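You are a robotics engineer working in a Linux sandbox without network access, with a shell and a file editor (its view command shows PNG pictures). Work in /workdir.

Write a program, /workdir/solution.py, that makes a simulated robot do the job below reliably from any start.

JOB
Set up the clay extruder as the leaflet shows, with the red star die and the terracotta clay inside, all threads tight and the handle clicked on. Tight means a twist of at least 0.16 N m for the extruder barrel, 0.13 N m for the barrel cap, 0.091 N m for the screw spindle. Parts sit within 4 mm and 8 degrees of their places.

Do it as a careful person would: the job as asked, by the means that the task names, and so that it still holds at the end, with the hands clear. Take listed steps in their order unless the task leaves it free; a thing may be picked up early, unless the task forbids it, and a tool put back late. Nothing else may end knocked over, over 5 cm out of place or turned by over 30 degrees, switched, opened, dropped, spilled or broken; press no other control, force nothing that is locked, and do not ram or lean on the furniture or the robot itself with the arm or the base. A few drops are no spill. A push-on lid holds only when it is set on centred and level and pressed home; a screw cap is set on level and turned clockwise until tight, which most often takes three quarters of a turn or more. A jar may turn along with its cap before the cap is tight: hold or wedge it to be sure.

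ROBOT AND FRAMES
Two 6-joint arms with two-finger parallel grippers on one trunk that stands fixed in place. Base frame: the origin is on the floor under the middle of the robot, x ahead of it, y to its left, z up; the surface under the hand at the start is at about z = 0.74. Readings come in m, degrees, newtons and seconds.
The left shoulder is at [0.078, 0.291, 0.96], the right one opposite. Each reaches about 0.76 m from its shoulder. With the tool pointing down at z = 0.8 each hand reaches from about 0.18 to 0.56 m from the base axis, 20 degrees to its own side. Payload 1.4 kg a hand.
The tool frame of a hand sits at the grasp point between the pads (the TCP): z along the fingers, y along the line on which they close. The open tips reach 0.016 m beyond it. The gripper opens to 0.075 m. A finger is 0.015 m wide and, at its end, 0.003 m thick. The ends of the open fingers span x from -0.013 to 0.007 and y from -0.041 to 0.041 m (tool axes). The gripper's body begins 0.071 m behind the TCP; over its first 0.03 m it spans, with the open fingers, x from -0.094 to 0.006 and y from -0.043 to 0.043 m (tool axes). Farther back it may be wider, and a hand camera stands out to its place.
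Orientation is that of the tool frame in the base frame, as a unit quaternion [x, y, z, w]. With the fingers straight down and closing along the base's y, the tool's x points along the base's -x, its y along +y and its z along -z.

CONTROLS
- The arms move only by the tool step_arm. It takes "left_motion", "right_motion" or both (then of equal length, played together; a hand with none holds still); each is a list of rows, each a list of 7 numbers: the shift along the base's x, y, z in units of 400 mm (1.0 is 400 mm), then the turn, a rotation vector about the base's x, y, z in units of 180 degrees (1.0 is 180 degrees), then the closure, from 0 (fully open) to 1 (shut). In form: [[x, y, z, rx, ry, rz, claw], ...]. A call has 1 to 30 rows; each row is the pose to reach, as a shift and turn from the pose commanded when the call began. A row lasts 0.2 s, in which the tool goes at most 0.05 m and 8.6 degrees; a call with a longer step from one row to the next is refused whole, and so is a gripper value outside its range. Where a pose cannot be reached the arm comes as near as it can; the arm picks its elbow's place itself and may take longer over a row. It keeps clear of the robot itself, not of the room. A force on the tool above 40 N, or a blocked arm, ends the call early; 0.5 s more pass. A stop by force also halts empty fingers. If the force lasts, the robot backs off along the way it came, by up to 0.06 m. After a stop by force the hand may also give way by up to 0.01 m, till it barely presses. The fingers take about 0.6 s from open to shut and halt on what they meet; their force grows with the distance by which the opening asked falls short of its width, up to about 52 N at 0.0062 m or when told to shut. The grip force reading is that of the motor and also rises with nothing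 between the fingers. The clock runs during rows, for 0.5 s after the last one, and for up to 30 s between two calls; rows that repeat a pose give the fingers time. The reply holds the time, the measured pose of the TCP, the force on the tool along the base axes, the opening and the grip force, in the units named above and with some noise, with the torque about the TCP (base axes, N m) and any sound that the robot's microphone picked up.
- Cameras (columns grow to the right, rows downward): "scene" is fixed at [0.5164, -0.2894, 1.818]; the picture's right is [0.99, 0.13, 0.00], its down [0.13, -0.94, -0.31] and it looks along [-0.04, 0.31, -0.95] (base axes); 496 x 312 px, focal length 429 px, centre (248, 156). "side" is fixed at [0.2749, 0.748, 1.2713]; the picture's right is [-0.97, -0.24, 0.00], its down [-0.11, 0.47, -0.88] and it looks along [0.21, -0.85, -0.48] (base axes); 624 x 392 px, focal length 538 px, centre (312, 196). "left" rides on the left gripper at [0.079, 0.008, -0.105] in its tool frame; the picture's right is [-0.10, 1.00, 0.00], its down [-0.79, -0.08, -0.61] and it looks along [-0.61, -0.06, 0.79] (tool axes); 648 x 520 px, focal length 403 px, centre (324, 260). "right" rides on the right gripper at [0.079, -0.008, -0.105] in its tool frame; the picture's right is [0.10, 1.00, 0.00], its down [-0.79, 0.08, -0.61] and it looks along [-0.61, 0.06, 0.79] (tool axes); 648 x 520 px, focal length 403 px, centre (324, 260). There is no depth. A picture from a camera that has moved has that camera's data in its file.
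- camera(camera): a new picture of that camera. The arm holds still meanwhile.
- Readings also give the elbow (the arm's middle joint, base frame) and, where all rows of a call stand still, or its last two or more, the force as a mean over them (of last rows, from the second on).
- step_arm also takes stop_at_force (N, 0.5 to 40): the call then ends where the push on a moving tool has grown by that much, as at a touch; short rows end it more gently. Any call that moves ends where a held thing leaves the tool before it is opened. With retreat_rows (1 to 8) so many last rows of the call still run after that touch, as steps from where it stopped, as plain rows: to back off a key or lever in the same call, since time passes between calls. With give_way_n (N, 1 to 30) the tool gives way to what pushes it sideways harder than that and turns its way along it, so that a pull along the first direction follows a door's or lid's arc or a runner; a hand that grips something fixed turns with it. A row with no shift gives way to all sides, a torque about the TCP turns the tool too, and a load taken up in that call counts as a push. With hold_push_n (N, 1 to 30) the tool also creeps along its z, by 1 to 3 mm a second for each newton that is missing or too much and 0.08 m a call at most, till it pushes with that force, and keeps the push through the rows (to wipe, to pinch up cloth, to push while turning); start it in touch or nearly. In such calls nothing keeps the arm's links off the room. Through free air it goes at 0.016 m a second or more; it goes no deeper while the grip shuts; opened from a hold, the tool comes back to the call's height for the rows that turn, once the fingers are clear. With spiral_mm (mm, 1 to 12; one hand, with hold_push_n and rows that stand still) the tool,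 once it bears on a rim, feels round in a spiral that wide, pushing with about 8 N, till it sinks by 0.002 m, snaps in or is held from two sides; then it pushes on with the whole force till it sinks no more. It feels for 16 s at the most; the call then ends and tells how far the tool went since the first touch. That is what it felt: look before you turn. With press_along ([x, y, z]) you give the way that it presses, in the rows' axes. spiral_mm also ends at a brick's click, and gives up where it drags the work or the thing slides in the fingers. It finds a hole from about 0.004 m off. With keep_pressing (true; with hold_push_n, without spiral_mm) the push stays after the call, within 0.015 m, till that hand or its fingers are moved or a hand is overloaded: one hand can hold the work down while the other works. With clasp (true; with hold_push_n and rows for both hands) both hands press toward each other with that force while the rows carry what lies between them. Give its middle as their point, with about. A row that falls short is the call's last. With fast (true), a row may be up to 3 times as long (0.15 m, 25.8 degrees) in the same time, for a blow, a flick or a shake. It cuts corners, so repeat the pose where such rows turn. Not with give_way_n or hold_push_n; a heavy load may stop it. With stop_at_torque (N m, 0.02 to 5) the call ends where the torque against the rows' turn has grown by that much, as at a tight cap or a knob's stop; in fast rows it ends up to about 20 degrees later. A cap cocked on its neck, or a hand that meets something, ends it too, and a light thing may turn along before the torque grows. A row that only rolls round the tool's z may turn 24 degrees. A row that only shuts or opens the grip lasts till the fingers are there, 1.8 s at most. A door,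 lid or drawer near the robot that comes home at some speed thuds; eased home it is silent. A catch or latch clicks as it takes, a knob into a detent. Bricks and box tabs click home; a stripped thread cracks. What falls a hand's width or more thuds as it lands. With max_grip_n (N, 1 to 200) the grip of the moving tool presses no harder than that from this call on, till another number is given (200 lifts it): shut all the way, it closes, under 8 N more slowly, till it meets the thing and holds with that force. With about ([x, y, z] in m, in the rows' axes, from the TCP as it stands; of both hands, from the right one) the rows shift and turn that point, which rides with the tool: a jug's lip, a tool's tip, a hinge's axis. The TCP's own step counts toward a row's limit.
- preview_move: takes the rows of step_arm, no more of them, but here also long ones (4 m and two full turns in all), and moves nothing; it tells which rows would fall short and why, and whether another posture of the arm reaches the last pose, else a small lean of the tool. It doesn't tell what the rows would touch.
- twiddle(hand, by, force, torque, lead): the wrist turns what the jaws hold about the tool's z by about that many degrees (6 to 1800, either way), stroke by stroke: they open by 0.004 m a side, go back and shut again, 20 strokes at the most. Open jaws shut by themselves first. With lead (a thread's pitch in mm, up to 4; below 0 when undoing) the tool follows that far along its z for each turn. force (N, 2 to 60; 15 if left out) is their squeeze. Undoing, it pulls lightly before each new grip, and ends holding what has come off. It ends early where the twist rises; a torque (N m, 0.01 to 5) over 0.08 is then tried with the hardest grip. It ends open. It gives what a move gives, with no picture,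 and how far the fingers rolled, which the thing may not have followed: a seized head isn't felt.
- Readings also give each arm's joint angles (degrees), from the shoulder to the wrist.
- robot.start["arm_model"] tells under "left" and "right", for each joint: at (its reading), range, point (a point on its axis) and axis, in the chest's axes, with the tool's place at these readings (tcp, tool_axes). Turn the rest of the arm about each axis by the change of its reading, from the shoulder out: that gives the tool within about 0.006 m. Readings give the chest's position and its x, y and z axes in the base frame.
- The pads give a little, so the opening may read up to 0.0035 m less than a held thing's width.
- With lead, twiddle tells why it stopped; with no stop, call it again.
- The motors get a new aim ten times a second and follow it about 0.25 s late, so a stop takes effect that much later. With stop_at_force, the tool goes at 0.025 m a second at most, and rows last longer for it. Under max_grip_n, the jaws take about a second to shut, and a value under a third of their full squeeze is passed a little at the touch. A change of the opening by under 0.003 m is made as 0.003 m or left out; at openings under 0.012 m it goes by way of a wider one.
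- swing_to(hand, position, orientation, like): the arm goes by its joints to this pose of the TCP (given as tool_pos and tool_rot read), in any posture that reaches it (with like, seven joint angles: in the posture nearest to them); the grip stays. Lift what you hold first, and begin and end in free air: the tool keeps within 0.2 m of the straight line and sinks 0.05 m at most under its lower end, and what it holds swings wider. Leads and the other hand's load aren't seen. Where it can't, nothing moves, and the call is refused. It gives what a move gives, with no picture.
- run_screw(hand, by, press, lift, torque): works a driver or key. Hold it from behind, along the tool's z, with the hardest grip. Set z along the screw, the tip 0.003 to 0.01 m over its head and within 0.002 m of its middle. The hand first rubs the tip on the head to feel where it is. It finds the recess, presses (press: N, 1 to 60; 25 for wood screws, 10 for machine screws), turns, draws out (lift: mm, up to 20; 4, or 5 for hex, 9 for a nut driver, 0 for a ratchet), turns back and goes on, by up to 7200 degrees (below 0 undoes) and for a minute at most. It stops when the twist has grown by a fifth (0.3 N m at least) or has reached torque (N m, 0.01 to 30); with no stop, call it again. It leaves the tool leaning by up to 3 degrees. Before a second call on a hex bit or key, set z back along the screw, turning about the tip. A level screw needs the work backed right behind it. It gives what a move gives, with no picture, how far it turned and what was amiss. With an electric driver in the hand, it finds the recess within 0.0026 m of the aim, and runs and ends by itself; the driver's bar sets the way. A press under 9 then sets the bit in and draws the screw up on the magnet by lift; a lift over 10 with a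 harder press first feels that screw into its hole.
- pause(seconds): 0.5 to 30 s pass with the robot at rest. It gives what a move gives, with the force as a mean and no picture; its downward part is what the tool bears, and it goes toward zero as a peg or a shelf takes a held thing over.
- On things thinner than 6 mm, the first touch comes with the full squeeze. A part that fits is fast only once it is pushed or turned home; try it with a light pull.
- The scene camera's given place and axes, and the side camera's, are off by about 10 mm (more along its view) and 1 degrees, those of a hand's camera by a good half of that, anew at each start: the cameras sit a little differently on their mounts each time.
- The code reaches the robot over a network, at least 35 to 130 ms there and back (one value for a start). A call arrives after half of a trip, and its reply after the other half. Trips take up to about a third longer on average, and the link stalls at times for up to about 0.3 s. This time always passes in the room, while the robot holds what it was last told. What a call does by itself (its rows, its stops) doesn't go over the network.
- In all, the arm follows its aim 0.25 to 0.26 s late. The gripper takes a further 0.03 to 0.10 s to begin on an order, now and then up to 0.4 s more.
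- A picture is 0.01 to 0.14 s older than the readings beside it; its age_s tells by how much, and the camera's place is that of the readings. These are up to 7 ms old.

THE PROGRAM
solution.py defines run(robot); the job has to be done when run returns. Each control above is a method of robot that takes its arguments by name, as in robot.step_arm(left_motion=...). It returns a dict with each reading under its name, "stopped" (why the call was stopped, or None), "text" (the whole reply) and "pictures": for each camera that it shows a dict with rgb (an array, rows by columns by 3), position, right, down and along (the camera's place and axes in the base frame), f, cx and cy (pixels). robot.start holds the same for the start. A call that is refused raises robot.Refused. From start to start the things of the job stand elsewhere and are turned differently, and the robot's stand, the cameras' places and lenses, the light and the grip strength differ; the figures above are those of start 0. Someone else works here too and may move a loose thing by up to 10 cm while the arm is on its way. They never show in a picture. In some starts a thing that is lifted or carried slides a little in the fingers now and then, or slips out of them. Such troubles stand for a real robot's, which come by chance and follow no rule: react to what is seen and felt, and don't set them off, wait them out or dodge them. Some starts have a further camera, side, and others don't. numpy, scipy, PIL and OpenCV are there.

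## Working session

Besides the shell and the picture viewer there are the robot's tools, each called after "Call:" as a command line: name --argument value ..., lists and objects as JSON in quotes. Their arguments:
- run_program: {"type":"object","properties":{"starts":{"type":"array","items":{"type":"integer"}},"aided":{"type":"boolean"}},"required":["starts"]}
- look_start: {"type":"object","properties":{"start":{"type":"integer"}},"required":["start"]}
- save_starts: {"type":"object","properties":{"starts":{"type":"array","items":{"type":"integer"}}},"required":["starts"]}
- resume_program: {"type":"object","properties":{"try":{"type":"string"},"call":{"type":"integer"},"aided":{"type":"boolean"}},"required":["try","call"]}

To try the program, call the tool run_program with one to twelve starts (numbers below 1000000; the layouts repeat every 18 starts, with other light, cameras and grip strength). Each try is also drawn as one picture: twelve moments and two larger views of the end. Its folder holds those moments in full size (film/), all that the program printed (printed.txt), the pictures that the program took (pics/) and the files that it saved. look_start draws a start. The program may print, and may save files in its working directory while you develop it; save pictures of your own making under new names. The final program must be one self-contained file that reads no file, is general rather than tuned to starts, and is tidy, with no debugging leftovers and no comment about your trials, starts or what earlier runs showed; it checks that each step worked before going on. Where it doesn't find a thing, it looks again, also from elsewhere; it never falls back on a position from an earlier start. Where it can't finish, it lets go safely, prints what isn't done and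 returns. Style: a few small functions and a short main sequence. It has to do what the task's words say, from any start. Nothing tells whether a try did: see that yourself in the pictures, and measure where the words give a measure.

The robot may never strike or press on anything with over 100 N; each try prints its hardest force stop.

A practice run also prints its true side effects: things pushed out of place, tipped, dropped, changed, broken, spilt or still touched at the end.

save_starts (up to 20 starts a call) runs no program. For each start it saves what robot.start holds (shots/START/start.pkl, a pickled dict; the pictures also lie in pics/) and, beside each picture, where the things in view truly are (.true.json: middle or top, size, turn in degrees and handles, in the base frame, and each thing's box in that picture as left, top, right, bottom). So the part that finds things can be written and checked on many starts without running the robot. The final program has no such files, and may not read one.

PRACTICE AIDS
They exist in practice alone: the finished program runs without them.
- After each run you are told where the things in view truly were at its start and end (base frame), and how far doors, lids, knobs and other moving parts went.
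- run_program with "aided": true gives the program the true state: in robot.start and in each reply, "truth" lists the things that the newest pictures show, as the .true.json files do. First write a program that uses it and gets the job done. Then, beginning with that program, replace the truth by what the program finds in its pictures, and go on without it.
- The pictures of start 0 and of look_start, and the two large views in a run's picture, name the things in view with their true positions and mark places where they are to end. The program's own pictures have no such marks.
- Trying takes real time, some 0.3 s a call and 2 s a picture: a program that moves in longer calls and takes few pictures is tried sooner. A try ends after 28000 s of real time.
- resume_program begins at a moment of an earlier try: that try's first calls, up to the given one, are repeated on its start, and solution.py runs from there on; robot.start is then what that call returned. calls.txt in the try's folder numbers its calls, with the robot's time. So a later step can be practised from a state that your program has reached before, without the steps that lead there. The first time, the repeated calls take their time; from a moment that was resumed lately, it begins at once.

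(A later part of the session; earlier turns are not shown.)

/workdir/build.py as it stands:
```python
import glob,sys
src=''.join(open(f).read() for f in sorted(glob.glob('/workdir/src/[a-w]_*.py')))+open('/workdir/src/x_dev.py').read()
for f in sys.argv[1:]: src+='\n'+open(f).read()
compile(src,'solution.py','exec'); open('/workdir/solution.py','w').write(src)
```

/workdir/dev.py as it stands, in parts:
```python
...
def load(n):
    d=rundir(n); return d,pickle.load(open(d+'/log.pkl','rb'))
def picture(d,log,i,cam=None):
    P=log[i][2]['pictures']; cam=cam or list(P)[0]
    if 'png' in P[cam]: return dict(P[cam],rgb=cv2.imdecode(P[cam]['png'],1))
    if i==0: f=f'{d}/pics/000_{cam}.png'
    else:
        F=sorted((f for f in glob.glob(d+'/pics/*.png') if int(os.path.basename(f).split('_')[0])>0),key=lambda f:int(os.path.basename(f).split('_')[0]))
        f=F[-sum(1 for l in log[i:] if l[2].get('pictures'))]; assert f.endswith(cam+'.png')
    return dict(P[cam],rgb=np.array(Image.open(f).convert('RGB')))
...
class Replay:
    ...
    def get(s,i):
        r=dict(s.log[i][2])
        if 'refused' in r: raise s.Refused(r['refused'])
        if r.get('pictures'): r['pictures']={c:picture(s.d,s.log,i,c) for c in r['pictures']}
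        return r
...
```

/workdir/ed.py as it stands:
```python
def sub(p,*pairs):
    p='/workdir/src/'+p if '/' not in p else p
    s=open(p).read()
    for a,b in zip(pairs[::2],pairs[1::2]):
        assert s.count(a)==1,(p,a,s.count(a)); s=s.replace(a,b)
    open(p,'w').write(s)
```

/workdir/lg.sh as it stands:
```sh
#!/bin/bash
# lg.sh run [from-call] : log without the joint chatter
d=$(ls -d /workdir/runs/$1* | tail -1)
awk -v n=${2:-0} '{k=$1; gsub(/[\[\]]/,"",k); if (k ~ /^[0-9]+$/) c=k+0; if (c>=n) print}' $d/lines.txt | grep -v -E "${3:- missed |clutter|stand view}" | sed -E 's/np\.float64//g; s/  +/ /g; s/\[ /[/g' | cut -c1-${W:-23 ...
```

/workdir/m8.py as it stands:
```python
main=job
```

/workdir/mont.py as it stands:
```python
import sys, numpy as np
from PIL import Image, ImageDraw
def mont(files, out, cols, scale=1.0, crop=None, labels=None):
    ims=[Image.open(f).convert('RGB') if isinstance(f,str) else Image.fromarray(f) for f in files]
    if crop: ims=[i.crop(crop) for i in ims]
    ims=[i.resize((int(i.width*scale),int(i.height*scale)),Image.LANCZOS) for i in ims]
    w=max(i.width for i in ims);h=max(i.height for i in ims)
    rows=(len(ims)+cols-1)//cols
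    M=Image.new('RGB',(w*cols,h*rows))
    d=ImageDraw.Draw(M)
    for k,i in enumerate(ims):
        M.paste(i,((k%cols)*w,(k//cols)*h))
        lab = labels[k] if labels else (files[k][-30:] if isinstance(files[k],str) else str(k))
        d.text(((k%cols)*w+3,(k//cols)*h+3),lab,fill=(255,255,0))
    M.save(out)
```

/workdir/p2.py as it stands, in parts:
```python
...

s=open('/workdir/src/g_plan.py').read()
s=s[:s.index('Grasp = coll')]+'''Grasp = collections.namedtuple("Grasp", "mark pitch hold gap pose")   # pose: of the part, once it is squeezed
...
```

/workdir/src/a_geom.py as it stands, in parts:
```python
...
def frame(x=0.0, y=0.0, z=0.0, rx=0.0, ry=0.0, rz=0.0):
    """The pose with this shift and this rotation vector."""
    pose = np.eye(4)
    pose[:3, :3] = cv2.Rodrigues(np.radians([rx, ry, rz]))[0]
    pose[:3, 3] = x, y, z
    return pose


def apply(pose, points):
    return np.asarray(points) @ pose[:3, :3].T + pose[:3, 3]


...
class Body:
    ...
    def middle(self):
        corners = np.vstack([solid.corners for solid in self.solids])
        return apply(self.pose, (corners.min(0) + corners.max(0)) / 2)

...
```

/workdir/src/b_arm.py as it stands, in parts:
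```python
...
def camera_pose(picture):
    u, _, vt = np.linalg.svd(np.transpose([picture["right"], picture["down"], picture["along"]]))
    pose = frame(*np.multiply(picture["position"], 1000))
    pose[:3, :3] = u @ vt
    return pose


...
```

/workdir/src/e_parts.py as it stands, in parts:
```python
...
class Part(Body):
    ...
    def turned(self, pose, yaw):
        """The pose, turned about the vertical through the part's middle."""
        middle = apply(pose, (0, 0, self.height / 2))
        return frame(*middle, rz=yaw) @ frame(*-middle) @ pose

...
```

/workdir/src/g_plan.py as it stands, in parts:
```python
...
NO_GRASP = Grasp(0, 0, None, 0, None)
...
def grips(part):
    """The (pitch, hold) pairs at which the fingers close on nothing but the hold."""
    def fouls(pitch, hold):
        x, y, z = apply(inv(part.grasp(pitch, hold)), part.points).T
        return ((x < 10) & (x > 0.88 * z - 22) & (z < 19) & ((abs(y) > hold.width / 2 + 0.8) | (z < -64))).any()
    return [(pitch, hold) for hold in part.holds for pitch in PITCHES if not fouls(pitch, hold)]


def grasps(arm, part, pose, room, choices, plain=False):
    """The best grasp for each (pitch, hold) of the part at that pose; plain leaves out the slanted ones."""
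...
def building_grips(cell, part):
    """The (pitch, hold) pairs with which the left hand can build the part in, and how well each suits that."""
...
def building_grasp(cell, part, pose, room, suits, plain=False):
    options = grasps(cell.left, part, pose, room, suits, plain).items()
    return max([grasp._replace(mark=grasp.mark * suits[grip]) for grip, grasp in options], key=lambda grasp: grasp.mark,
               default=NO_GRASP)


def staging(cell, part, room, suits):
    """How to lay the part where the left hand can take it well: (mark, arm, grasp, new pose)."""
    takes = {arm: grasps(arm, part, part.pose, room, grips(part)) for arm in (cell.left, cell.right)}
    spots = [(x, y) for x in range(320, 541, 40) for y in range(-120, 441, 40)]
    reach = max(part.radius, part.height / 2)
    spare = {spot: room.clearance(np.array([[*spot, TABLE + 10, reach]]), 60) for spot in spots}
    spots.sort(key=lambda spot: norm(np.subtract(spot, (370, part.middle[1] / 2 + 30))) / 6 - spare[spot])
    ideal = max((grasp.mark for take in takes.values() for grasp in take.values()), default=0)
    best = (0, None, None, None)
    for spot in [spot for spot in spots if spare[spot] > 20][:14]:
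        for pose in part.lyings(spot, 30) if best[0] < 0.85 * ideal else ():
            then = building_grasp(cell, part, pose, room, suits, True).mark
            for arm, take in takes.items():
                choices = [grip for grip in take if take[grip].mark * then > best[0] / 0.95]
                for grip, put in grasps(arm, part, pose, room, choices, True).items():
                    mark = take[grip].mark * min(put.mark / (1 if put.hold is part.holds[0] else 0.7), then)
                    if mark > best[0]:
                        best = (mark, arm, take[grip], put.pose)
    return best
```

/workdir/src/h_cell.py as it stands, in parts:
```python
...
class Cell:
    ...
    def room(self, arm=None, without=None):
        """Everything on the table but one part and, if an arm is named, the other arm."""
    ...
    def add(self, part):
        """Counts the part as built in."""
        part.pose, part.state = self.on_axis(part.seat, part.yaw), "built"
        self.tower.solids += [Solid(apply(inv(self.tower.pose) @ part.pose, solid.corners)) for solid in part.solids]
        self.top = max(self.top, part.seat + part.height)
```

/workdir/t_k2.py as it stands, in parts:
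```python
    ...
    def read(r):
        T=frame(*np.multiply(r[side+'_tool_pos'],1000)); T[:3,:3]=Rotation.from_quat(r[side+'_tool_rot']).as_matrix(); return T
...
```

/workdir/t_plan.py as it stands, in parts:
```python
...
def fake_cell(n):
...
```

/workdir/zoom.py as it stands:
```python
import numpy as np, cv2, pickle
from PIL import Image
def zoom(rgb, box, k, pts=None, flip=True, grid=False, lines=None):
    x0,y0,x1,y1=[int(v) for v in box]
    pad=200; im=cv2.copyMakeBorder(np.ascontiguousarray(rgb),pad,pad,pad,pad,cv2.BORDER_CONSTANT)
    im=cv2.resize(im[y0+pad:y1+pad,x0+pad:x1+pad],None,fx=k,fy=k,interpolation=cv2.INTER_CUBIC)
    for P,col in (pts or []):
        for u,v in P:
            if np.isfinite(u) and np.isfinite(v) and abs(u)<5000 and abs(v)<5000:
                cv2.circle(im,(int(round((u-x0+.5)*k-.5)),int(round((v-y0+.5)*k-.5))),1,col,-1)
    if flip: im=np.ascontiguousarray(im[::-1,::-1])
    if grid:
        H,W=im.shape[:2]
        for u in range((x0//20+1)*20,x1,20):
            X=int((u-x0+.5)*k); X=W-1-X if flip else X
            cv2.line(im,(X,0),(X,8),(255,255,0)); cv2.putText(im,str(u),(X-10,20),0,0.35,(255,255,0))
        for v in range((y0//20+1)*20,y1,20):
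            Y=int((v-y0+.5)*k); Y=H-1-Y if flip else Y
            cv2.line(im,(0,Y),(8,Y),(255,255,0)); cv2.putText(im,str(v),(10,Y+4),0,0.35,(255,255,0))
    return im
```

Call:
run_program --starts '[157,158,159,160,161,162,163,164]' --aided true

```text
start 157: the program ran to its end; ended at 780 s after 385 calls; force stops 0; side effects: none; picture: runs/033_start157/film.png
truly, at the start (base frame, m): star die middle [0.365, 0.055, 0.746], turned -6.0 degrees; terracotta clay roll middle [0.602, 0.138, 0.765], turned 121.0 degrees; brass piston middle [0.44, 0.257, 0.751], turned 122.0 degrees; extruder barrel middle [0.368, 0.225, 0.759], turned 77.0 degrees; barrel cap middle [0.606, -0.095, 0.751], turned 174.0 degrees; screw spindle middle [0.488, -0.052, 0.753], turned -87.0 degrees; tee handle middle [0.701, 0.127, 0.752], turned -66.0 degrees; stamper channel middle [0.48, -0.441, 0.762], turned -86.0 degrees; square die middle [0.475, 0.33, 0.746], turned -70.0 degrees; letter e block middle [0.555, -0.41, 0.754], turned -90.0 degrees; letter a block middle [0.555, -0.47, 0.754], turned 86.0 degrees; extruder stand middle [0.512, 0.15, 0.773], turned -90.0 degrees; strap die middle [0.475, 0.39, 0.746], turned -70.0 degrees; stamper cradle middle [0.495, -0.65, 0.755], turned -90.0 degrees; spindle block middle [0.55, 0.025, 0.755], turned -90.0 degrees
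truly, at the end (base frame, m): star die middle [0.509, 0.151, 0.808], turned 16.0 degrees; terracotta clay roll middle [0.659, 0.181, 0.75], turned 176.0 degrees; brass piston middle [0.44, 0.257, 0.751], turned 122.0 degrees; extruder barrel middle [0.51, 0.15, 0.845], turned -29.0 degrees; barrel cap middle [0.606, -0.095, 0.751], turned 174.0 degrees; screw spindle middle [0.488, -0.052, 0.753], turned -87.0 degrees; tee handle middle [0.331, 0.094, 0.752], turned -61.0 degrees; stamper channel middle [0.48, -0.441, 0.762], turned -86.0 degrees; strap die middle [0.475, 0.39, 0.746], turned -70.0 degrees; square die middle [0.475, 0.33, 0.746], turned -70.0 degrees; letter e block middle [0.555, -0.41, 0.754], turned -90.0 degrees; letter a block middle [0.555, -0.47, 0.754], turned 86.0 degrees; stamper cradle middle [0.495, -0.65, 0.755], turned -90.0 degrees; extruder stand middle [0.512, 0.15, 0.773], turned -90.0 degrees
Setback: dropped
Setback: dropped
Setback: there is no way to take the clay
Setback: there is no way to take the clay
Setback: there is no way to take the clay
stuck

start 158: the program ran to its end; ended at 441 s after 240 calls; force stops 0; side effects: none; picture: runs/033_start158/film.png
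truly, at the start (base frame, m): star die middle [0.371, 0.181, 0.746], turned -100.0 degrees; terracotta clay roll middle [0.559, 0.253, 0.765], turned 137.0 degrees; brass piston middle [0.653, -0.034, 0.751], turned 116.0 degrees; extruder barrel middle [0.606, 0.425, 0.759], turned -74.0 degrees; barrel cap middle [0.336, 0.075, 0.751], turned 142.0 degrees; screw spindle middle [0.464, -0.177, 0.753], turned -142.0 degrees; tee handle middle [0.417, 0.082, 0.752], turned -70.0 degrees; stamper channel middle [0.48, -0.441, 0.762], turned -86.0 degrees; square die middle [0.475, 0.33, 0.746], turned -70.0 degrees; extruder stand middle [0.512, 0.15, 0.773], turned -90.0 degrees; strap die middle [0.475, 0.39, 0.746], turned -70.0 degrees; letter e block middle [0.555, -0.41, 0.754], turned -90.0 degrees; letter a block middle [0.555, -0.47, 0.754], turned 86.0 degrees; stamper cradle middle [0.495, -0.65, 0.755], turned -90.0 degrees; spindle block middle [0.55, 0.025, 0.755], turned -90.0 degrees
truly, at the end (base frame, m): star die middle [0.51, 0.15, 0.808], turned -99.0 degrees; terracotta clay roll middle [0.559, 0.253, 0.765], turned 137.0 degrees; brass piston middle [0.653, -0.034, 0.751], turned 116.0 degrees; extruder barrel middle [0.44, 0.144, 0.782], turned 29.0 degrees; barrel cap middle [0.336, 0.075, 0.751], turned 142.0 degrees; screw spindle middle [0.464, -0.177, 0.753], turned -142.0 degrees; tee handle middle [0.417, 0.082, 0.752], turned -70.0 degrees; stamper channel middle [0.48, -0.441, 0.762], turned -86.0 degrees; strap die middle [0.475, 0.39, 0.746], turned -70.0 degrees; square die middle [0.475, 0.33, 0.746], turned -70.0 degrees; letter e block middle [0.555, -0.41, 0.754], turned -90.0 degrees; letter a block middle [0.555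, -0.47, 0.754], turned 86.0 degrees; stamper cradle middle [0.495, -0.65, 0.755], turned -90.0 degrees; extruder stand middle [0.513, 0.15, 0.773], turned -90.0 degrees
Setback: dropped
Setback: the barrel is not where it was
Setback: the barrel is not where it was
Setback: the barrel is not where it was
stuck

start 159: the program ran to its end; ended at 1991 s after 1029 calls; force stops 0; side effects: ex handle on the floor; ex piston was dropped, not set down; ex spindle was dropped, not set down; picture: runs/033_start159/film.png
truly, at the start (base frame, m): star die middle [0.544, 0.413, 0.746], turned 64.0 degrees; terracotta clay roll middle [0.604, 0.492, 0.765], turned -12.0 degrees; brass piston middle [0.61, 0.17, 0.751], turned -99.0 degrees; extruder barrel middle [0.358, 0.285, 0.759], turned 96.0 degrees; barrel cap middle [0.403, 0.088, 0.751], turned 116.0 degrees; screw spindle middle [0.375, 0.38, 0.753], turned 23.0 degrees; tee handle middle [0.669, -0.073, 0.752], turned -117.0 degrees; extruder stand middle [0.512, 0.25, 0.773], turned -90.0 degrees; square die middle [0.475, 0.43, 0.746], turned -70.0 degrees; spindle block middle [0.55, 0.125, 0.755], turned -90.0 degrees; strap die middle [0.475, 0.49, 0.746], turned -70.0 degrees; stamper channel middle [0.48, -0.341, 0.762], turned -86.0 degrees; letter e block middle [0.555, -0.31, 0.754], turned -90.0 degrees
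truly, at the end (base frame, m): star die middle [0.51, 0.25, 0.808], turned 54.0 degrees; terracotta clay roll middle [0.51, 0.249, 0.84], turned 83.0 degrees; brass piston middle [0.51, 0.25, 0.876], turned -157.0 degrees; extruder barrel middle [0.511, 0.25, 0.844], turned -78.0 degrees; barrel cap middle [0.511, 0.25, 0.893], turned -120.0 degrees; screw spindle middle [0.511, 0.25, 0.928], turned 135.0 degrees; tee handle middle [-0.11, 0.26, 0.011], turned 129.0 degrees; stamper channel middle [0.48, -0.341, 0.762], turned -86.0 degrees; square die middle [0.475, 0.43, 0.746], turned -70.0 degrees; strap die middle [0.475, 0.49, 0.746], turned -70.0 degrees; stamper cradle middle [0.495, -0.55, 0.755], turned -90.0 degrees; extruder stand middle [0.513, 0.25, 0.773], turned -90.0 degrees; letter a block middle [0.555, -0.37, 0.754], turned 86.0 degrees; letter e block middle [0.555, -0.31, 0.754], turned -90.0 degrees
Setback: the die is not where it was
Setback: dropped
Setback: stopped in row 6 (left hand): the held thing left the tool; the commanded pose is now the measured one
Setback: dropped
Setback: dropped
Setback: dropped
Setback: dropped
Setback: dropped
Setback: the handle is not to be seen
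Setback: the handle is not to be seen
Setback: the handle is not to be seen
stuck

start 160: the program ran to its end; ended at 1939 s after 991 calls; force stops 0; side effects: ex spindle was dropped, not set down; ex piston was dropped, not set down; picture: runs/033_start160/film.png
truly, at the start (base frame, m): star die middle [0.347, 0.157, 0.746], turned -37.0 degrees; terracotta clay roll middle [0.548, 0.186, 0.765], turned -104.0 degrees; brass piston middle [0.62, -0.165, 0.751], turned 90.0 degrees; extruder barrel middle [0.46, 0.372, 0.759], turned 37.0 degrees; barrel cap middle [0.686, -0.133, 0.751], turned 162.0 degrees; screw spindle middle [0.359, -0.002, 0.753], turned -130.0 degrees; tee handle middle [0.293, -0.118, 0.752], turned 33.0 degrees; square die middle [0.475, 0.23, 0.746], turned -70.0 degrees; extruder stand middle [0.512, 0.05, 0.773], turned -90.0 degrees; strap die middle [0.475, 0.29, 0.746], turned -70.0 degrees; spindle block middle [0.55, -0.075, 0.755], turned -90.0 degrees; extruder leaflet middle [0.718, 0.159, 0.873], turned -91.0 degrees
truly, at the end (base frame, m): star die middle [0.51, 0.05, 0.808], turned -27.0 degrees; terracotta clay roll middle [0.51, 0.049, 0.84], turned -7.0 degrees; brass piston middle [0.509, 0.05, 0.876], turned 167.0 degrees; extruder barrel middle [0.51, 0.05, 0.845], turned 144.0 degrees; barrel cap middle [0.51, 0.05, 0.893], turned -12.0 degrees; screw spindle middle [0.463, 0.043, 0.761], turned -28.0 degrees; tee handle middle [0.293, -0.118, 0.752], turned 33.0 degrees; stamper channel middle [0.48, -0.541, 0.762], turned -86.0 degrees; strap die middle [0.475, 0.29, 0.746], turned -70.0 degrees; square die middle [0.475, 0.23, 0.746], turned -70.0 degrees; letter e block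 middle [0.555, -0.51, 0.754], turned -90.0 degrees; letter a block middle [0.555, -0.57, 0.754], turned 86.0 degrees
Setback: dropped
Setback: the barrel is not where it was
Setback: dropped
Setback: dropped
Setback: dropped
Setback: dropped
Setback: the spindle is not where it was
Setback: the spindle is not to be seen
Setback: the spindle is not where it was
Setback: the spindle is not where it was
Setback: the spindle is not to be seen
Setback: the spindle is not to be seen
Setback: the spindle is not where it was
Not built in: spindle, handle

start 161: the program ran to its end; ended at 887 s after 476 calls; force stops 0; side effects: none; picture: runs/033_start161/film.png
truly, at the start (base frame, m): star die middle [0.393, 0.163, 0.746], turned -112.0 degrees; terracotta clay roll middle [0.325, 0.252, 0.765], turned 35.0 degrees; brass piston middle [0.39, -0.022, 0.751], turned -6.0 degrees; extruder barrel middle [0.623, 0.299, 0.759], turned 3.0 degrees; barrel cap middle [0.34, 0.108, 0.751], turned 170.0 degrees; screw spindle middle [0.662, 0.097, 0.753], turned -25.0 degrees; tee handle middle [0.441, -0.144, 0.752], turned 157.0 degrees; spindle block middle [0.55, -0.025, 0.755], turned -90.0 degrees; square die middle [0.475, 0.28, 0.746], turned -70.0 degrees; extruder stand middle [0.512, 0.1, 0.773], turned -90.0 degrees; strap die middle [0.475, 0.34, 0.746], turned -70.0 degrees
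truly, at the end (base frame, m): star die middle [0.51, 0.1, 0.808], turned -115.0 degrees; terracotta clay roll middle [0.51, 0.099, 0.84], turned -59.0 degrees; brass piston middle [0.511, 0.101, 0.898], turned 6.0 degrees; extruder barrel middle [0.51, 0.1, 0.844], turned 144.0 degrees; barrel cap middle [0.34, 0.108, 0.751], turned 170.0 degrees; screw spindle middle [0.662, 0.097, 0.753], turned -25.0 degrees; tee handle middle [0.441, -0.144, 0.752], turned 157.0 degrees; stamper channel middle [0.48, -0.491, 0.762], turned -86.0 degrees; strap die middle [0.475, 0.34, 0.746], turned -70.0 degrees; square die middle [0.475, 0.28, 0.746], turned -70.0 degrees; letter e block middle [0.555, -0.46, 0.754], turned -90.0 degrees; letter a block middle [0.555, -0.52, 0.754], turned 86.0 degrees; stamper cradle middle [0.495, -0.7, 0.755], turned -90.0 degrees; extruder stand middle [0.512, 0.1, 0.773], turned -90.0 degrees
Setback: dropped
Setback: dropped
Setback: dropped
Setback: the piston is not to be seen
Setback: the piston is not to be seen
Setback: the piston is not to be seen
stuck

start 162: the program ran to its end; ended at 2140 s after 1083 calls; force stops 0; side effects: none; picture: runs/033_start162/film.png
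truly, at the start (base frame, m): star die middle [0.417, 0.231, 0.746], turned 12.0 degrees; terracotta clay roll middle [0.62, 0.171, 0.765], turned -174.0 degrees; brass piston middle [0.517, -0.14, 0.751], turned -46.0 degrees; extruder barrel middle [0.594, 0.253, 0.759], turned -176.0 degrees; barrel cap middle [0.617, -0.208, 0.751], turned -57.0 degrees; screw spindle middle [0.43, -0.179, 0.753], turned -119.0 degrees; tee handle middle [0.375, 0.129, 0.752], turned 101.0 degrees; stamper channel middle [0.48, -0.541, 0.762], turned -86.0 degrees; square die middle [0.475, 0.23, 0.746], turned -70.0 degrees; strap die middle [0.475, 0.29, 0.746], turned -70.0 degrees; extruder stand middle [0.512, 0.05, 0.773], turned -90.0 degrees; letter e block middle [0.555, -0.51, 0.754], turned -90.0 degrees; letter a block middle [0.555, -0.57, 0.754], turned 86.0 degrees; spindle block middle [0.55, -0.075, 0.755], turned -90.0 degrees; stamper cradle middle [0.495, -0.75, 0.755], turned -90.0 degrees
truly, at the end (base frame, m): star die middle [0.511, 0.05, 0.808], turned -7.0 degrees; terracotta clay roll middle [0.51, 0.049, 0.84], turned 165.0 degrees; brass piston middle [0.51, 0.05, 0.876], turned -173.0 degrees; extruder barrel middle [0.511, 0.049, 0.844], turned 47.0 degrees; barrel cap middle [0.511, 0.049, 0.893], turned 59.0 degrees; screw spindle middle [0.511, 0.049, 0.928], turned 102.0 degrees; tee handle middle [0.267, 0.161, 0.751], turned -177.0 degrees; strap die middle [0.475, 0.29, 0.746], turned -70.0 degrees; stamper channel middle [0.48, -0.541, 0.762], turned -86.0 degrees; square die middle [0.475, 0.23, 0.746], turned -70.0 degrees; letter e block middle [0.555, -0.51, 0.754], turned -90.0 degrees; letter a block middle [0.555, -0.57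, 0.754], turned 86.0 degrees
Setback: dropped
Setback: dropped
Setback: dropped
Setback: dropped
Setback: dropped
Setback: dropped
Setback: there is no way to take the handle
Setback: there is no way to take the handle
Setback: there is no way to take the handle
stuck

start 163: the program ran to its end; ended at 2234 s after 1154 calls; force stops 0; side effects: ex spindle was dropped, not set down; ex piston was dropped, not set down; picture: runs/033_start163/film.png
truly, at the start (base frame, m): star die middle [0.502, -0.171, 0.746], turned -18.0 degrees; terracotta clay roll middle [0.679, 0.133, 0.765], turned 135.0 degrees; brass piston middle [0.582, 0.215, 0.751], turned 153.0 degrees; extruder barrel middle [0.481, 0.344, 0.759], turned 159.0 degrees; barrel cap middle [0.516, -0.096, 0.751], turned 166.0 degrees; screw spindle middle [0.68, -0.121, 0.753], turned -149.0 degrees; tee handle middle [0.45, 0.037, 0.752], turned 65.0 degrees; strap die middle [0.525, 0.29, 0.746], turned -70.0 degrees; spindle block middle [0.6, -0.075, 0.755], turned -90.0 degrees; extruder stand middle [0.562, 0.05, 0.773], turned -90.0 degrees; square die middle [0.525, 0.23, 0.746], turned -70.0 degrees
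truly, at the end (base frame, m): star die middle [0.561, 0.05, 0.808], turned 12.0 degrees; terracotta clay roll middle [0.562, 0.049, 0.84], turned -57.0 degrees; brass piston middle [0.561, 0.05, 0.876], turned -43.0 degrees; extruder barrel middle [0.561, 0.049, 0.844], turned -100.0 degrees; barrel cap middle [0.561, 0.049, 0.893], turned 144.0 degrees; screw spindle middle [0.561, 0.049, 0.928], turned -9.0 degrees; tee handle middle [0.561, 0.049, 0.968], turned 155.0 degrees; strap die middle [0.525, 0.29, 0.746], turned -70.0 degrees; stamper channel middle [0.53, -0.541, 0.762], turned -86.0 degrees; square die middle [0.525, 0.23, 0.746], turned -70.0 degrees; letter e block middle [0.605, -0.51, 0.754], turned -90.0 degrees; letter a block middle [0.605, -0.57, 0.754], turned 86.0 degrees
Setback: stopped in row 6 (left hand): the held thing left the tool; the commanded pose is now the measured one
Setback: dropped
Setback: dropped
Setback: the piston is not where it was
Setback: dropped
Setback: dropped
Setback: dropped
Setback: dropped
Setback: the left arm cannot reach that far
Setback: the left arm cannot reach that far
The extruder is set up.

start 164: the program ran to its end; ended at 1826 s after 932 calls; force stops 0; side effects: ex spindle was dropped, not set down; ex piston was dropped, not set down; picture: runs/033_start164/film.png
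truly, at the start (base frame, m): star die middle [0.484, 0.381, 0.746], turned 152.0 degrees; terracotta clay roll middle [0.382, 0.273, 0.765], turned -44.0 degrees; brass piston middle [0.721, 0.172, 0.751], turned -42.0 degrees; extruder barrel middle [0.629, 0.367, 0.759], turned 42.0 degrees; barrel cap middle [0.679, -0.062, 0.751], turned -166.0 degrees; screw spindle middle [0.447, 0.151, 0.753], turned 173.0 degrees; tee handle middle [0.447, 0.038, 0.752], turned -56.0 degrees; stamper channel middle [0.48, -0.341, 0.762], turned -86.0 degrees; strap die middle [0.475, 0.49, 0.746], turned -70.0 degrees; stamper cradle middle [0.495, -0.55, 0.755], turned -90.0 degrees; square die middle [0.475, 0.43, 0.746], turned -70.0 degrees; letter a block middle [0.555, -0.37, 0.754], turned 86.0 degrees; letter e block middle [0.555, -0.31, 0.754], turned -90.0 degrees
truly, at the end (base frame, m): star die middle [0.511, 0.25, 0.808], turned -177.0 degrees; terracotta clay roll middle [0.51, 0.251, 0.84], turned 31.0 degrees; brass piston middle [0.511, 0.25, 0.876], turned -153.0 degrees; extruder barrel middle [0.511, 0.25, 0.844], turned -88.0 degrees; barrel cap middle [0.511, 0.25, 0.893], turned -172.0 degrees; screw spindle middle [0.511, 0.25, 0.928], turned -34.0 degrees; tee handle middle [0.511, 0.25, 0.968], turned -5.0 degrees; stamper channel middle [0.48, -0.341, 0.762], turned -86.0 degrees; square die middle [0.475, 0.43, 0.746], turned -70.0 degrees; strap die middle [0.475, 0.49, 0.746], turned -70.0 degrees; stamper cradle middle [0.495, -0.55, 0.755], turned -90.0 degrees; extruder stand middle [0.513, 0.25, 0.773], turned -90.0 degrees; letter a block middle [0.555, -0.37, 0.754], turned 86.0 degrees; letter e block middle [0.555, -0.31,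 0.754], turned -90.0 degrees
Setback: dropped
Setback: dropped
Setback: dropped
Setback: dropped
Setback: dropped
Setback: dropped
The extruder is set up.
```

```bash
cd /workdir && OMP_NUM_THREADS=1 python3 t_falls.py '033*'; python3 - <<'E'
exec(open('/workdir/dev.py').read())
NAMES=dict(die='star die',barrel='extruder barrel',clay='terracotta clay roll',piston='brass piston',cap='barrel cap',spindle='screw spindle',handle='tee handle')
ims=[]
for r,n in (('157','clay'),('158','barrel'),('160','spindle'),('161','piston'),('162','handle')):
    d,log=load('033_start'+r); c=[]
    T=next(t for l in log[::-1] for t in l[2].get('truth') or [] if t['name']==NAMES[n])
    for i in range(len(log)-60,len(log)):
        if log[i][0]=='camera':
            p=list(log[i][2]['pictures'].values())[0]; q=apply(inv(camera_pose(p)),np.array(T['centre'])*1000); u=q[:2]/q[2]*p['f']+(p['cx'],p['cy'])
            if 60<u[0]<590 and 50<u[1]<380 and q[2]>0: c.append((q[2],i,u))
    for z,i,u in sorted(c,key=lambda x:x[0])[:2]:
        p=picture(d,log,i); R=int(90*p['f']/z); im=np.pad(p['rgb'],((400,400),(400,400),(0,0)))[int(u[1])+400-R:int(u[1])+400+R,int(u[0])+400-R:int(u[0])+400+R]
        im=cv2.resize(im[::-1,::-1],(300,300),interpolation=cv2.INTER_CUBIC); cv2.putText(im,f'{r}/{i}',(5,290),0,.6,(255,255,0),1); ims.append(im)
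mont(ims,'o.png',5)
E
```

```text
033_start157 102 barrel DROP tool-stand [-81.  31.] 158 rest-stand [-120.  -44.] 19 tilt 95 moved 84
033_start157 260 clay DROP tool-stand [ 68. -13.] 234 rest-stand [147.  31.] 10 tilt 90 moved 90
033_start158 123 barrel DROP tool-stand [-19.   3.] 155 rest-stand [-71.   5.] 43 tilt 133 moved 52
033_start159 137 barrel DROP tool-stand [-57.   8.] 162 rest-stand [-252.  -54.] 19 tilt 95 moved 205
033_start159 201 barrel  tool-stand [-194.  -66.] 64 rest-stand [-185.  -76.] 19 tilt 95 moved 14
033_start159 362 clay DROP tool-stand [13. 41.] 235 rest-stand [ 27. 146.] 10 tilt 90 moved 106
033_start159 464 piston DROP tool-stand [ 46. -41.] 213 rest-stand [ 65. -38.] 11 tilt 0 moved 19
033_start159 548 cap DROP tool-stand [-29. -43.] 210 rest-stand [-110. -212.] 19 tilt 94 moved 188
033_start159 753 spindle DROP tool-stand [-42. -13.] 275 rest-stand [-69.  19.] 17 tilt 96 moved 42
033_start159 943 handle DROP tool-stand [-14. -14.] 278 rest-stand [-623.   10.] -729 tilt 90 moved 610
033_start160 103 barrel DROP tool-stand [-23.  48.] 162 rest-stand [ 57. 110.] 19 tilt 95 moved 101
033_start160 320 clay DROP tool-stand [ 4. 46.] 246 rest-stand [  7. 104.] 10 tilt 90 moved 58
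033_start160 438 piston DROP tool-stand [-25. -21.] 210 rest-stand [-68.   4.] 11 tilt 90 moved 50
033_start160 559 cap DROP tool-stand [-36. -43.] 208 rest-stand [ -12. -385.] 19 tilt 90 moved 343
033_start160 755 spindle DROP tool-stand [-96. -29.] 279 rest-stand [-49.  -7.] 21 tilt 106 moved 51
033_start161 119 barrel DROP tool-stand [-64.  62.] 153 rest-stand [-64. 174.] 19 tilt 95 moved 112
033_start161 293 clay DROP tool-stand [-32.  18.] 229 rest-stand [-133.   33.] 10 tilt 90 moved 102
033_start161 392 piston DROP tool-stand [-17. -14.] 232 rest-stand [-1.  1.] 158 tilt 57 moved 22
033_start162 125 barrel DROP tool-stand [-57.  52.] 151 rest-stand [-72. 141.] 19 tilt 95 moved 91
033_start162 309 clay DROP tool-stand [53. 57.] 222 rest-stand [98. 58.] 10 tilt 90 moved 45
033_start162 412 piston DROP tool-stand [ -7. -71.] 217 rest-stand [  -8. -240.] 11 tilt 90 moved 169
033_start162 538 cap DROP tool-stand [-19. -13.] 209 rest-stand [ -41. -103.] 11 tilt 0 moved 93
033_start162 776 spindle DROP tool-stand [-25.  -7.] 254 rest-stand [ 67. 289.] 14 tilt 90 moved 310
033_start162 956 handle DROP tool-stand [-56.  28.] 290 rest-stand [-182.   47.] 11 tilt 90 moved 127
033_start163 72 die  tool-stand [ -64. -229.] 81 rest-stand [ -42. -221.] 6 tilt 0 moved 24
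033_start163 168 barrel DROP tool-stand [-69.  28.] 174 rest-stand [-272.   74.] 19 tilt 95 moved 208
033_start163 323 clay DROP tool-stand [6. 5.] 241 rest-stand [ 12. 137.] 10 tilt 90 moved 132
033_start163 451 piston DROP tool-stand [ 6. 31.] 208 rest-stand [ 96. 162.] 11 tilt 90 moved 159
033_start163 550 cap DROP tool-stand [-14. -32.] 209 rest-stand [-198.  -25.] 11 tilt 0 moved 184
033_start163 743 spindle DROP tool-stand [-42. -25.] 272 rest-stand [-70. -59.] 16 tilt 97 moved 44
033_start163 942 handle DROP tool-stand [-48.  -8.] 291 rest-stand [-83. -30.] 21 tilt 167 moved 41
033_start164 121 barrel DROP tool-stand [-35. -11.] 142 rest-stand [-124.  -10.] 19 tilt 95 moved 89
033_start164 302 clay DROP tool-stand [-82.  14.] 241 rest-stand [-82. -32.] 10 tilt 90 moved 46
033_start164 401 piston DROP tool-stand [ 1. -3.] 216 rest-stand [-171.   94.] 11 tilt 0 moved 197
033_start164 496 cap DROP tool-stand [-39. -56.] 198 rest-stand [-118.  117.] 19 tilt 93 moved 190
033_start164 683 spindle DROP tool-stand [-64. -44.] 258 rest-stand [-180.  103.] 14 tilt 90 moved 187
033_start164 852 handle DROP tool-stand [-11. -25.] 299 rest-stand [ -89. -149.] 12 tilt 0 moved 146
```

View /workdir/o.png

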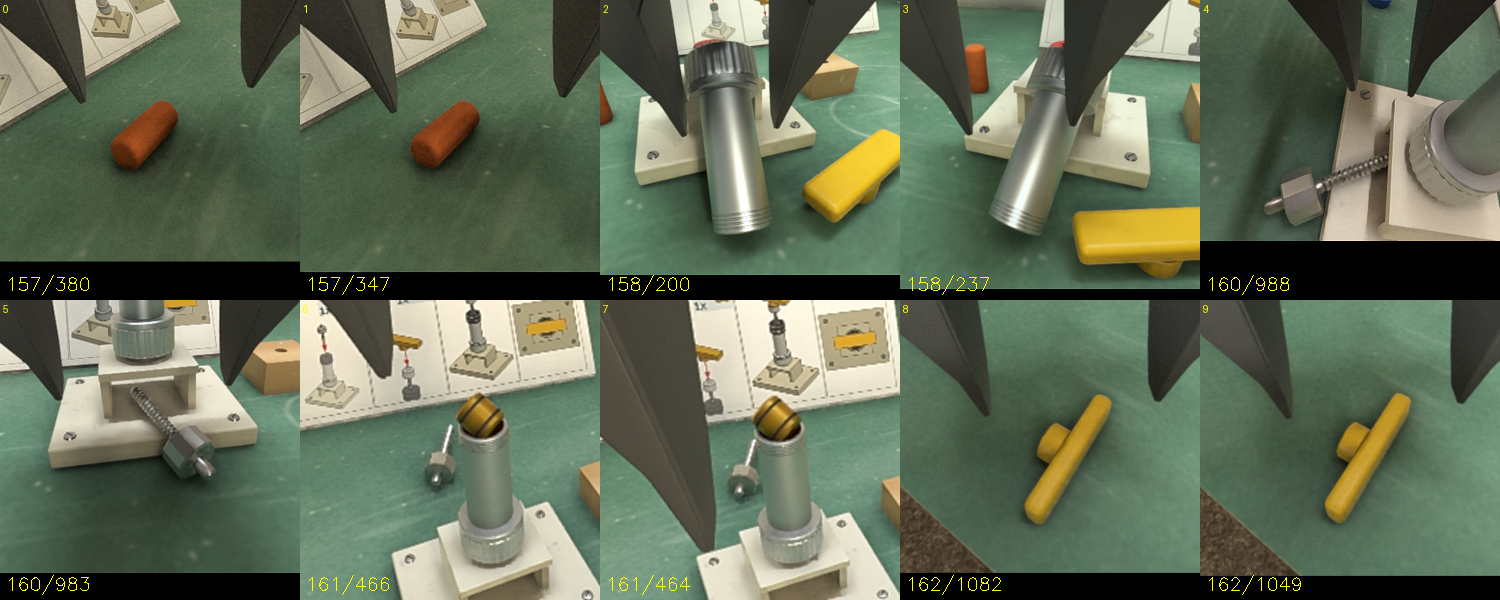

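```bash
cd /workdir && cat t_mv.py | head -30; OMP_NUM_THREADS=1 timeout 500 python3 t_mv.py 2>&1 | tail -50
```

```text
import pickle,glob,numpy as np
for d in sorted(glob.glob('runs/02[5-9]_*')+glob.glob('runs/03*')):
    try: L=pickle.load(open(d+'/log.pkl','rb'))
    except Exception: continue
    last={}; grip={}
    for i,(n,k,r) in enumerate(L):
        for t in r.get('truth') or []:
            c=np.array(t['centre'])*1000
            if t['name'] in last:
                c0,i0,t0=last[t['name']]
                near=any(np.linalg.norm(np.array(L[j][2].get(s+'_tool_pos',[9,9,9]))*1000-c0)<32 for j in range(i0,i+1) for s in('left','right'))
                if np.linalg.norm(c-c0)>15 and not near and c0[2]<775 and c[2]<775:
                    rr=min(np.hypot(c[0]-60,c[1]-300),np.hypot(c[0]-60,c[1]+300)); r0=min(np.hypot(c0[0]-60,c0[1]-300),np.hypot(c0[0]-60,c0[1]+300))
                    print(d[5:],i0,i,t['name'],c0.round(),c.round(),round(np.linalg.norm(c-c0)),'r',round(r0),round(rr),'yaw',t0['yaw'],t['yaw'],t['tilt'])
            last[t['name']]=(c,i,t)
027_start109 466 467 screw spindle [347. -33. 751.] [355.  -5. 754.] 29 r 392 417 yaw 71.0 -102.0 90
027_start109 493 494 screw spindle [355.  -2. 754.] [299.  14. 754.] 58 r 419 373 yaw -102.0 58.0 90
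028_start117 545 546 tee handle [387. -87. 752.] [445. -94. 752.] 58 r 390 437 yaw 127.0 125.0 0
028_start121 276 277 barrel cap [374. -27. 751.] [442. -62. 751.] 76 r 416 450 yaw -177.0 176.0 0
028_start122 58 59 star die [371. 181. 746.] [434. 209. 746.] 69 r 333 385 yaw -100.0 -107.0 0
028_start124 125 126 terracotta clay roll [548. 186. 765.] [588. 202. 750.] 46 r 501 537 yaw -104.0 -65.0 90
028_start124 125 126 extruder stand [509.  53. 773.] [523. 131. 773.] 79 r 512 493 yaw -87.0 -110.0 0
028_start125 58 59 star die [393. 163. 746.] [306. 155. 746.] 87 r 360 286 yaw -112.0 -110.0 0
030_start126 283 284 barrel cap [ 613. -207.  774.] [356. -76. 770.] 288 r 561 371 yaw -59.0 -41.0 2
030_start127 407 408 screw spindle [ 671. -123.  771.] [ 582. -149.  754.] 94 r 636 543 yaw -38.0 -62.0 90
030_start128 58 59 star die [484. 381. 746.] [400. 425. 746.] 95 r 432 362 yaw 152.0 174.0 0
030_start129 250 251 brass piston [668. -69. 751.] [716. -18. 751.] 70 r 650 714 yaw -170.0 -168.0 0
030_start130 260 261 barrel cap [ 373. -211.  751.] [ 312. -181.  751.] 68 r 325 279 yaw 73.0 75.0 0
030_start130 416 417 spindle block [543. -82. 755.] [497. -99. 755.] 49 r 530 481 yaw -93.0 -76.0 0
030_start133 58 59 star die [506. 229. 746.] [572. 221. 746.] 66 r 452 518 yaw 148.0 141.0 0
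030_start139 273 274 barrel cap [376. -28. 751.] [333. -98. 751.] 82 r 417 340 yaw -179.0 -179.0 0
030_start142 422 423 screw spindle [376.  37. 753.] [406.  19. 754.] 35 r 411 446 yaw -30.0 151.0 90
032_start143 366 367 barrel cap [340. 108. 751.] [425.  88. 751.] 87 r 340 422 yaw 170.0 179.0 0
032_start150 105 106 extruder barrel [525. 209. 761.] [544. 220. 759.] 22 r 474 491 yaw 42.0 -169.0 95
032_start150 105 106 screw spindle [569. 246. 753.] [587. 242. 754.] 18 r 512 530 yaw 72.0 -15.0 90
032_start150 150 151 screw spindle [587. 242. 754.] [622. 235. 754.] 36 r 530 566 yaw -15.0 167.0 90
032_start150 614 615 tee handle [ 440. -108.  752.] [470. -35. 752.] 79 r 426 488 yaw -50.0 -49.0 0
033_start159 64 65 star die [544. 413. 746.] [503. 377. 746.] 55 r 497 450 yaw 64.0 69.0 0
033_start159 137 138 extruder barrel [335. 247. 759.] [264. 197. 759.] 87 r 280 229 yaw -151.0 24.0 95
033_start159 362 363 terracotta clay roll [521. 351. 750.] [540. 396. 750.] 49 r 464 490 yaw 66.0 66.0 90
033_start159 943 944 tee handle [265.  33. 763.] [-110.  260.   11.] 870 r 337 175 yaw -114.0 129.0 90
033_start160 102 103 terracotta clay roll [548. 186. 765.] [548. 211. 765.] 25 r 501 496 yaw -104.0 -124.0 0
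033_start160 103 104 extruder barrel [565. 188. 759.] [570. 160. 759.] 28 r 517 529 yaw 123.0 104.0 95
033_start160 479 480 screw spindle [359.  -2. 753.] [289. -17. 754.] 72 r 422 364 yaw -130.0 -72.0 90
033_start160 559 560 barrel cap [ 470. -283.  760.] [ 500. -335.  759.] 60 r 410 441 yaw 114.0 -51.0 90
033_start162 450 451 screw spindle [ 430. -179.  753.] [449. -95. 754.] 86 r 389 440 yaw -119.0 12.0 90
033_start162 777 778 screw spindle [617. 328. 754.] [580. 339. 754.] 39 r 558 521 yaw 164.0 -16.0 90
033_start163 168 169 extruder barrel [395. 134. 759.] [296. 123. 759.] 100 r 374 295 yaw 27.0 -8.0 95
033_start163 323 324 terracotta clay roll [567. 159. 750.] [575. 187. 750.] 29 r 526 527 yaw -107.0 73.0 90
033_start163 355 356 brass piston [582. 216. 751.] [672. 226. 751.] 91 r 529 616 yaw 153.0 146.0 0
033_start163 451 452 brass piston [633. 185. 755.] [659. 212. 751.] 38 r 584 605 yaw 122.0 -112.0 90
033_start164 683 684 screw spindle [348. 334. 765.] [333. 353. 754.] 27 r 290 278 yaw -147.0 -141.0 90
```

```bash
cd /workdir && W=200 ./lg.sh 033_start163 975 ' missed \[|confirm|settle |clutter|travel|stand |find |fit |both' | awk '{k=$1; gsub(/[\[\]]/,"",k); if (k+0<=1130) print}' | head -50; cat > t_side.py <<'E'
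from t_plan import *
cell=fake_cell(0); part=cell.parts[6]
for p in cell.parts[:6]: cell.add(p)
part.fallen=True; room=cell.room(None,part); suits=building_grips(cell,part)
for spot in ((267,161),(360,200),(400,-60)):
  out=[]
  for yaw in range(0,360,30):
    part.pose=part.turned(frame(*spot)@part.rests[2],yaw); m=staging(cell,part,room,suits)
    best=max((x for a in (cell.left,cell.right) for x in grasps(a,part,part.pose,room,grips(part)).values()),key=lambda g:g.mark,default=NO_GRASP)
    out.append(f"{yaw}:{m[0]:.2f}/{best.mark:.2f}"+(f"{m[1].side[0]}{m[2].pitch}" if m[1] else ''))
  print(spot,' '.join(out),flush=True)
E
OMP_NUM_THREADS=1 timeout 550 python3 t_side.py
```

```text
[977] CHECKPOINT survey977 977 t 1901.9
[983] EXAMINED True [-0. 0. -1.]
[983] TRUTH handle [480. 19. 761.] -1.0 167 model [480.1 6.2 751.7]
[983] PICK handle left 0.69 -135 Hold(x=0, z=11, width=23, twist=50, roll=0) 40 t 1916.0
[985] TRUTH handle [480. 19. 761.] -1.0 167 model [483.4 5.8 751.5]
[985] pregrasp [3.3 -0.4 -0.1 -0. 0. 0.5]
[990] miss [0.4 -0.2 0.4 0.4 -0.2 -0.4]
[991] gap 22.2
[993] TRUTH handle [478. 18. 800.] -2.0 168 model [471.4 7.1 799. ]
[993] SETBACK the left arm cannot reach that far
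[999] laid [3.2 -2.1 3.1 -0.5 -1.1 0.2] [0.2, -0.9, 6.5]
[1030] CHECKPOINT survey1030 1030 t 1996.4
[1036] EXAMINED True [0. -0. -1.]
[1036] TRUTH handle [484. 15. 762.] -3.0 166 model [483.7 5.2 756.9]
[1036] PICK handle left 0.89 -135 Hold(x=0, z=17, width=22, twist=50, roll=0) 39 t 2011.7
[1038] TRUTH handle [484. 15. 762.] -3.0 166 model [481.2 3.8 751.7]
[1038] pregrasp [-2.5 -1.4 -5.2 0. 0. -1.5]
[1043] miss [-0.2 0.5 1. -0.3 0.3 0.4]
[1044] gap 22.2
[1046] TRUTH handle [487. 14. 808.] -3.0 165 model [478.9 2.4 806.2]
[1046] SETBACK the left arm cannot reach that far
[1052] laid [1.4 0.2 -1.8 -0.4 -0.3 0.2] [0.2, -2.2, 5.5]
[1083] CHECKPOINT survey1083 1083 t 2091.1
[1089] EXAMINED True [0. -0. -1.]
[1089] TRUTH handle [485. 15. 762.] -3.0 166 model [484.8 1.1 756.7]
[1089] PICK handle left 0.62 -135 Hold(x=0, z=17, width=22, twist=50, roll=0) 39 t 2105.4
[1091] TRUTH handle [485. 15. 762.] -3.0 166 model [482.3 3.4 751.9]
[1091] pregrasp [-2.6 2.4 -4.8 0. 0. 3.1]
[1094] miss [0.5 -0.2 1.2 -0.3 -0.1 0.4]
[1095] gap 22.2
[1097] TRUTH handle [486. 15. 804.] -2.0 166 model [480.2 2. 797.8]
[1102] laid [2.5 -5.7 19.2 0.4 1. -0.8] [-10.1, 14.9, 18.4]
[1110] EXAMINED True [0. 0. 1.]
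[1110] TRUTH handle [343. 59. 752.] 75.0 0 model [335.3 48.5 752.9]
[1110] PICK handle left 0.95 40 Hold(x=0, z=17, width=22, twist=50, roll=0) 39 t 2154.6
[1112] TRUTH handle [343. 59. 752.] 75.0 0 model [336.8 49.4 754. ]
[1112] pregrasp [1.5 0.8 1. 0. -0. 0.2]
[1114] miss [-0.1 0.9 0.3 0.1 -0.4 -0. ]
[1115] gap 22.1
[1117] TRUTH handle [344. 58. 795.] 76.0 0 model [337.9 50.6 798.3]
[1117] CHECKPOINT handle_held 1117 t 2170.9
[1118] post 34 [442. -98. 1071.]
[1129] settled [-2.5 2. 227.1 1.4 -0. -24.8]
[1130] sunk [-2.6 1.1 224.8 1.6 -0.1 -24.9] [-10.1, 5.8, -3.5]
(267, 161) 0:0.03/0.19r35 30:0.03/0.25l35 60:0.48/0.60l40 90:0.56/0.68l-40 120:0.57/0.69l140 150:0.39/0.70l140 180:0.57/0.69l-40 210:0.56/0.68l-40 240:0.55/0.67l-40 270:0.55/0.69r45 300:0.54/0.68r45 330:0.42/0.53r40
(360, 200) 0:0.13/0.16r140 30:0.39/0.47l-40 60:0.55/0.66l-40 90:0.56/0.68l-40 120:0.55/0.69l45 150:0.56/0.70l45 180:0.52/0.69l45 210:0.55/0.69r45 240:0.56/0.70r-135 270:0.55/0.69l-40 300:0.39/0.49r45 330:0.00/0.00
(400, -60) 0:0.39/0.47l-40 30:0.55/0.66l-40 60:0.39/0.67l40 90:0.54/0.69l45 120:0.55/0.70l45 150:0.55/0.69l45 180:0.55/0.69r45 210:0.56/0.70r-135 240:0.55/0.69r45 270:0.54/0.68r45 300:0.54/0.67r-40 330:0.53/0.66r-40
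```

```bash
cd /workdir && python3 - <<'E'
from ed import sub
sub('g_plan.py','''            then = building_grasp(cell, part, pose, room, suits, True).mark
''','''            then = building_grasp(cell, part, pose, room, suits, True).mark
            then = then or 0.01 * (math.dist(spot, part.middle[:2]) > 50)   # a stop on the way to a better place
''')
E
python3 build.py e5.py m8.py
```

```text
(no output)
```

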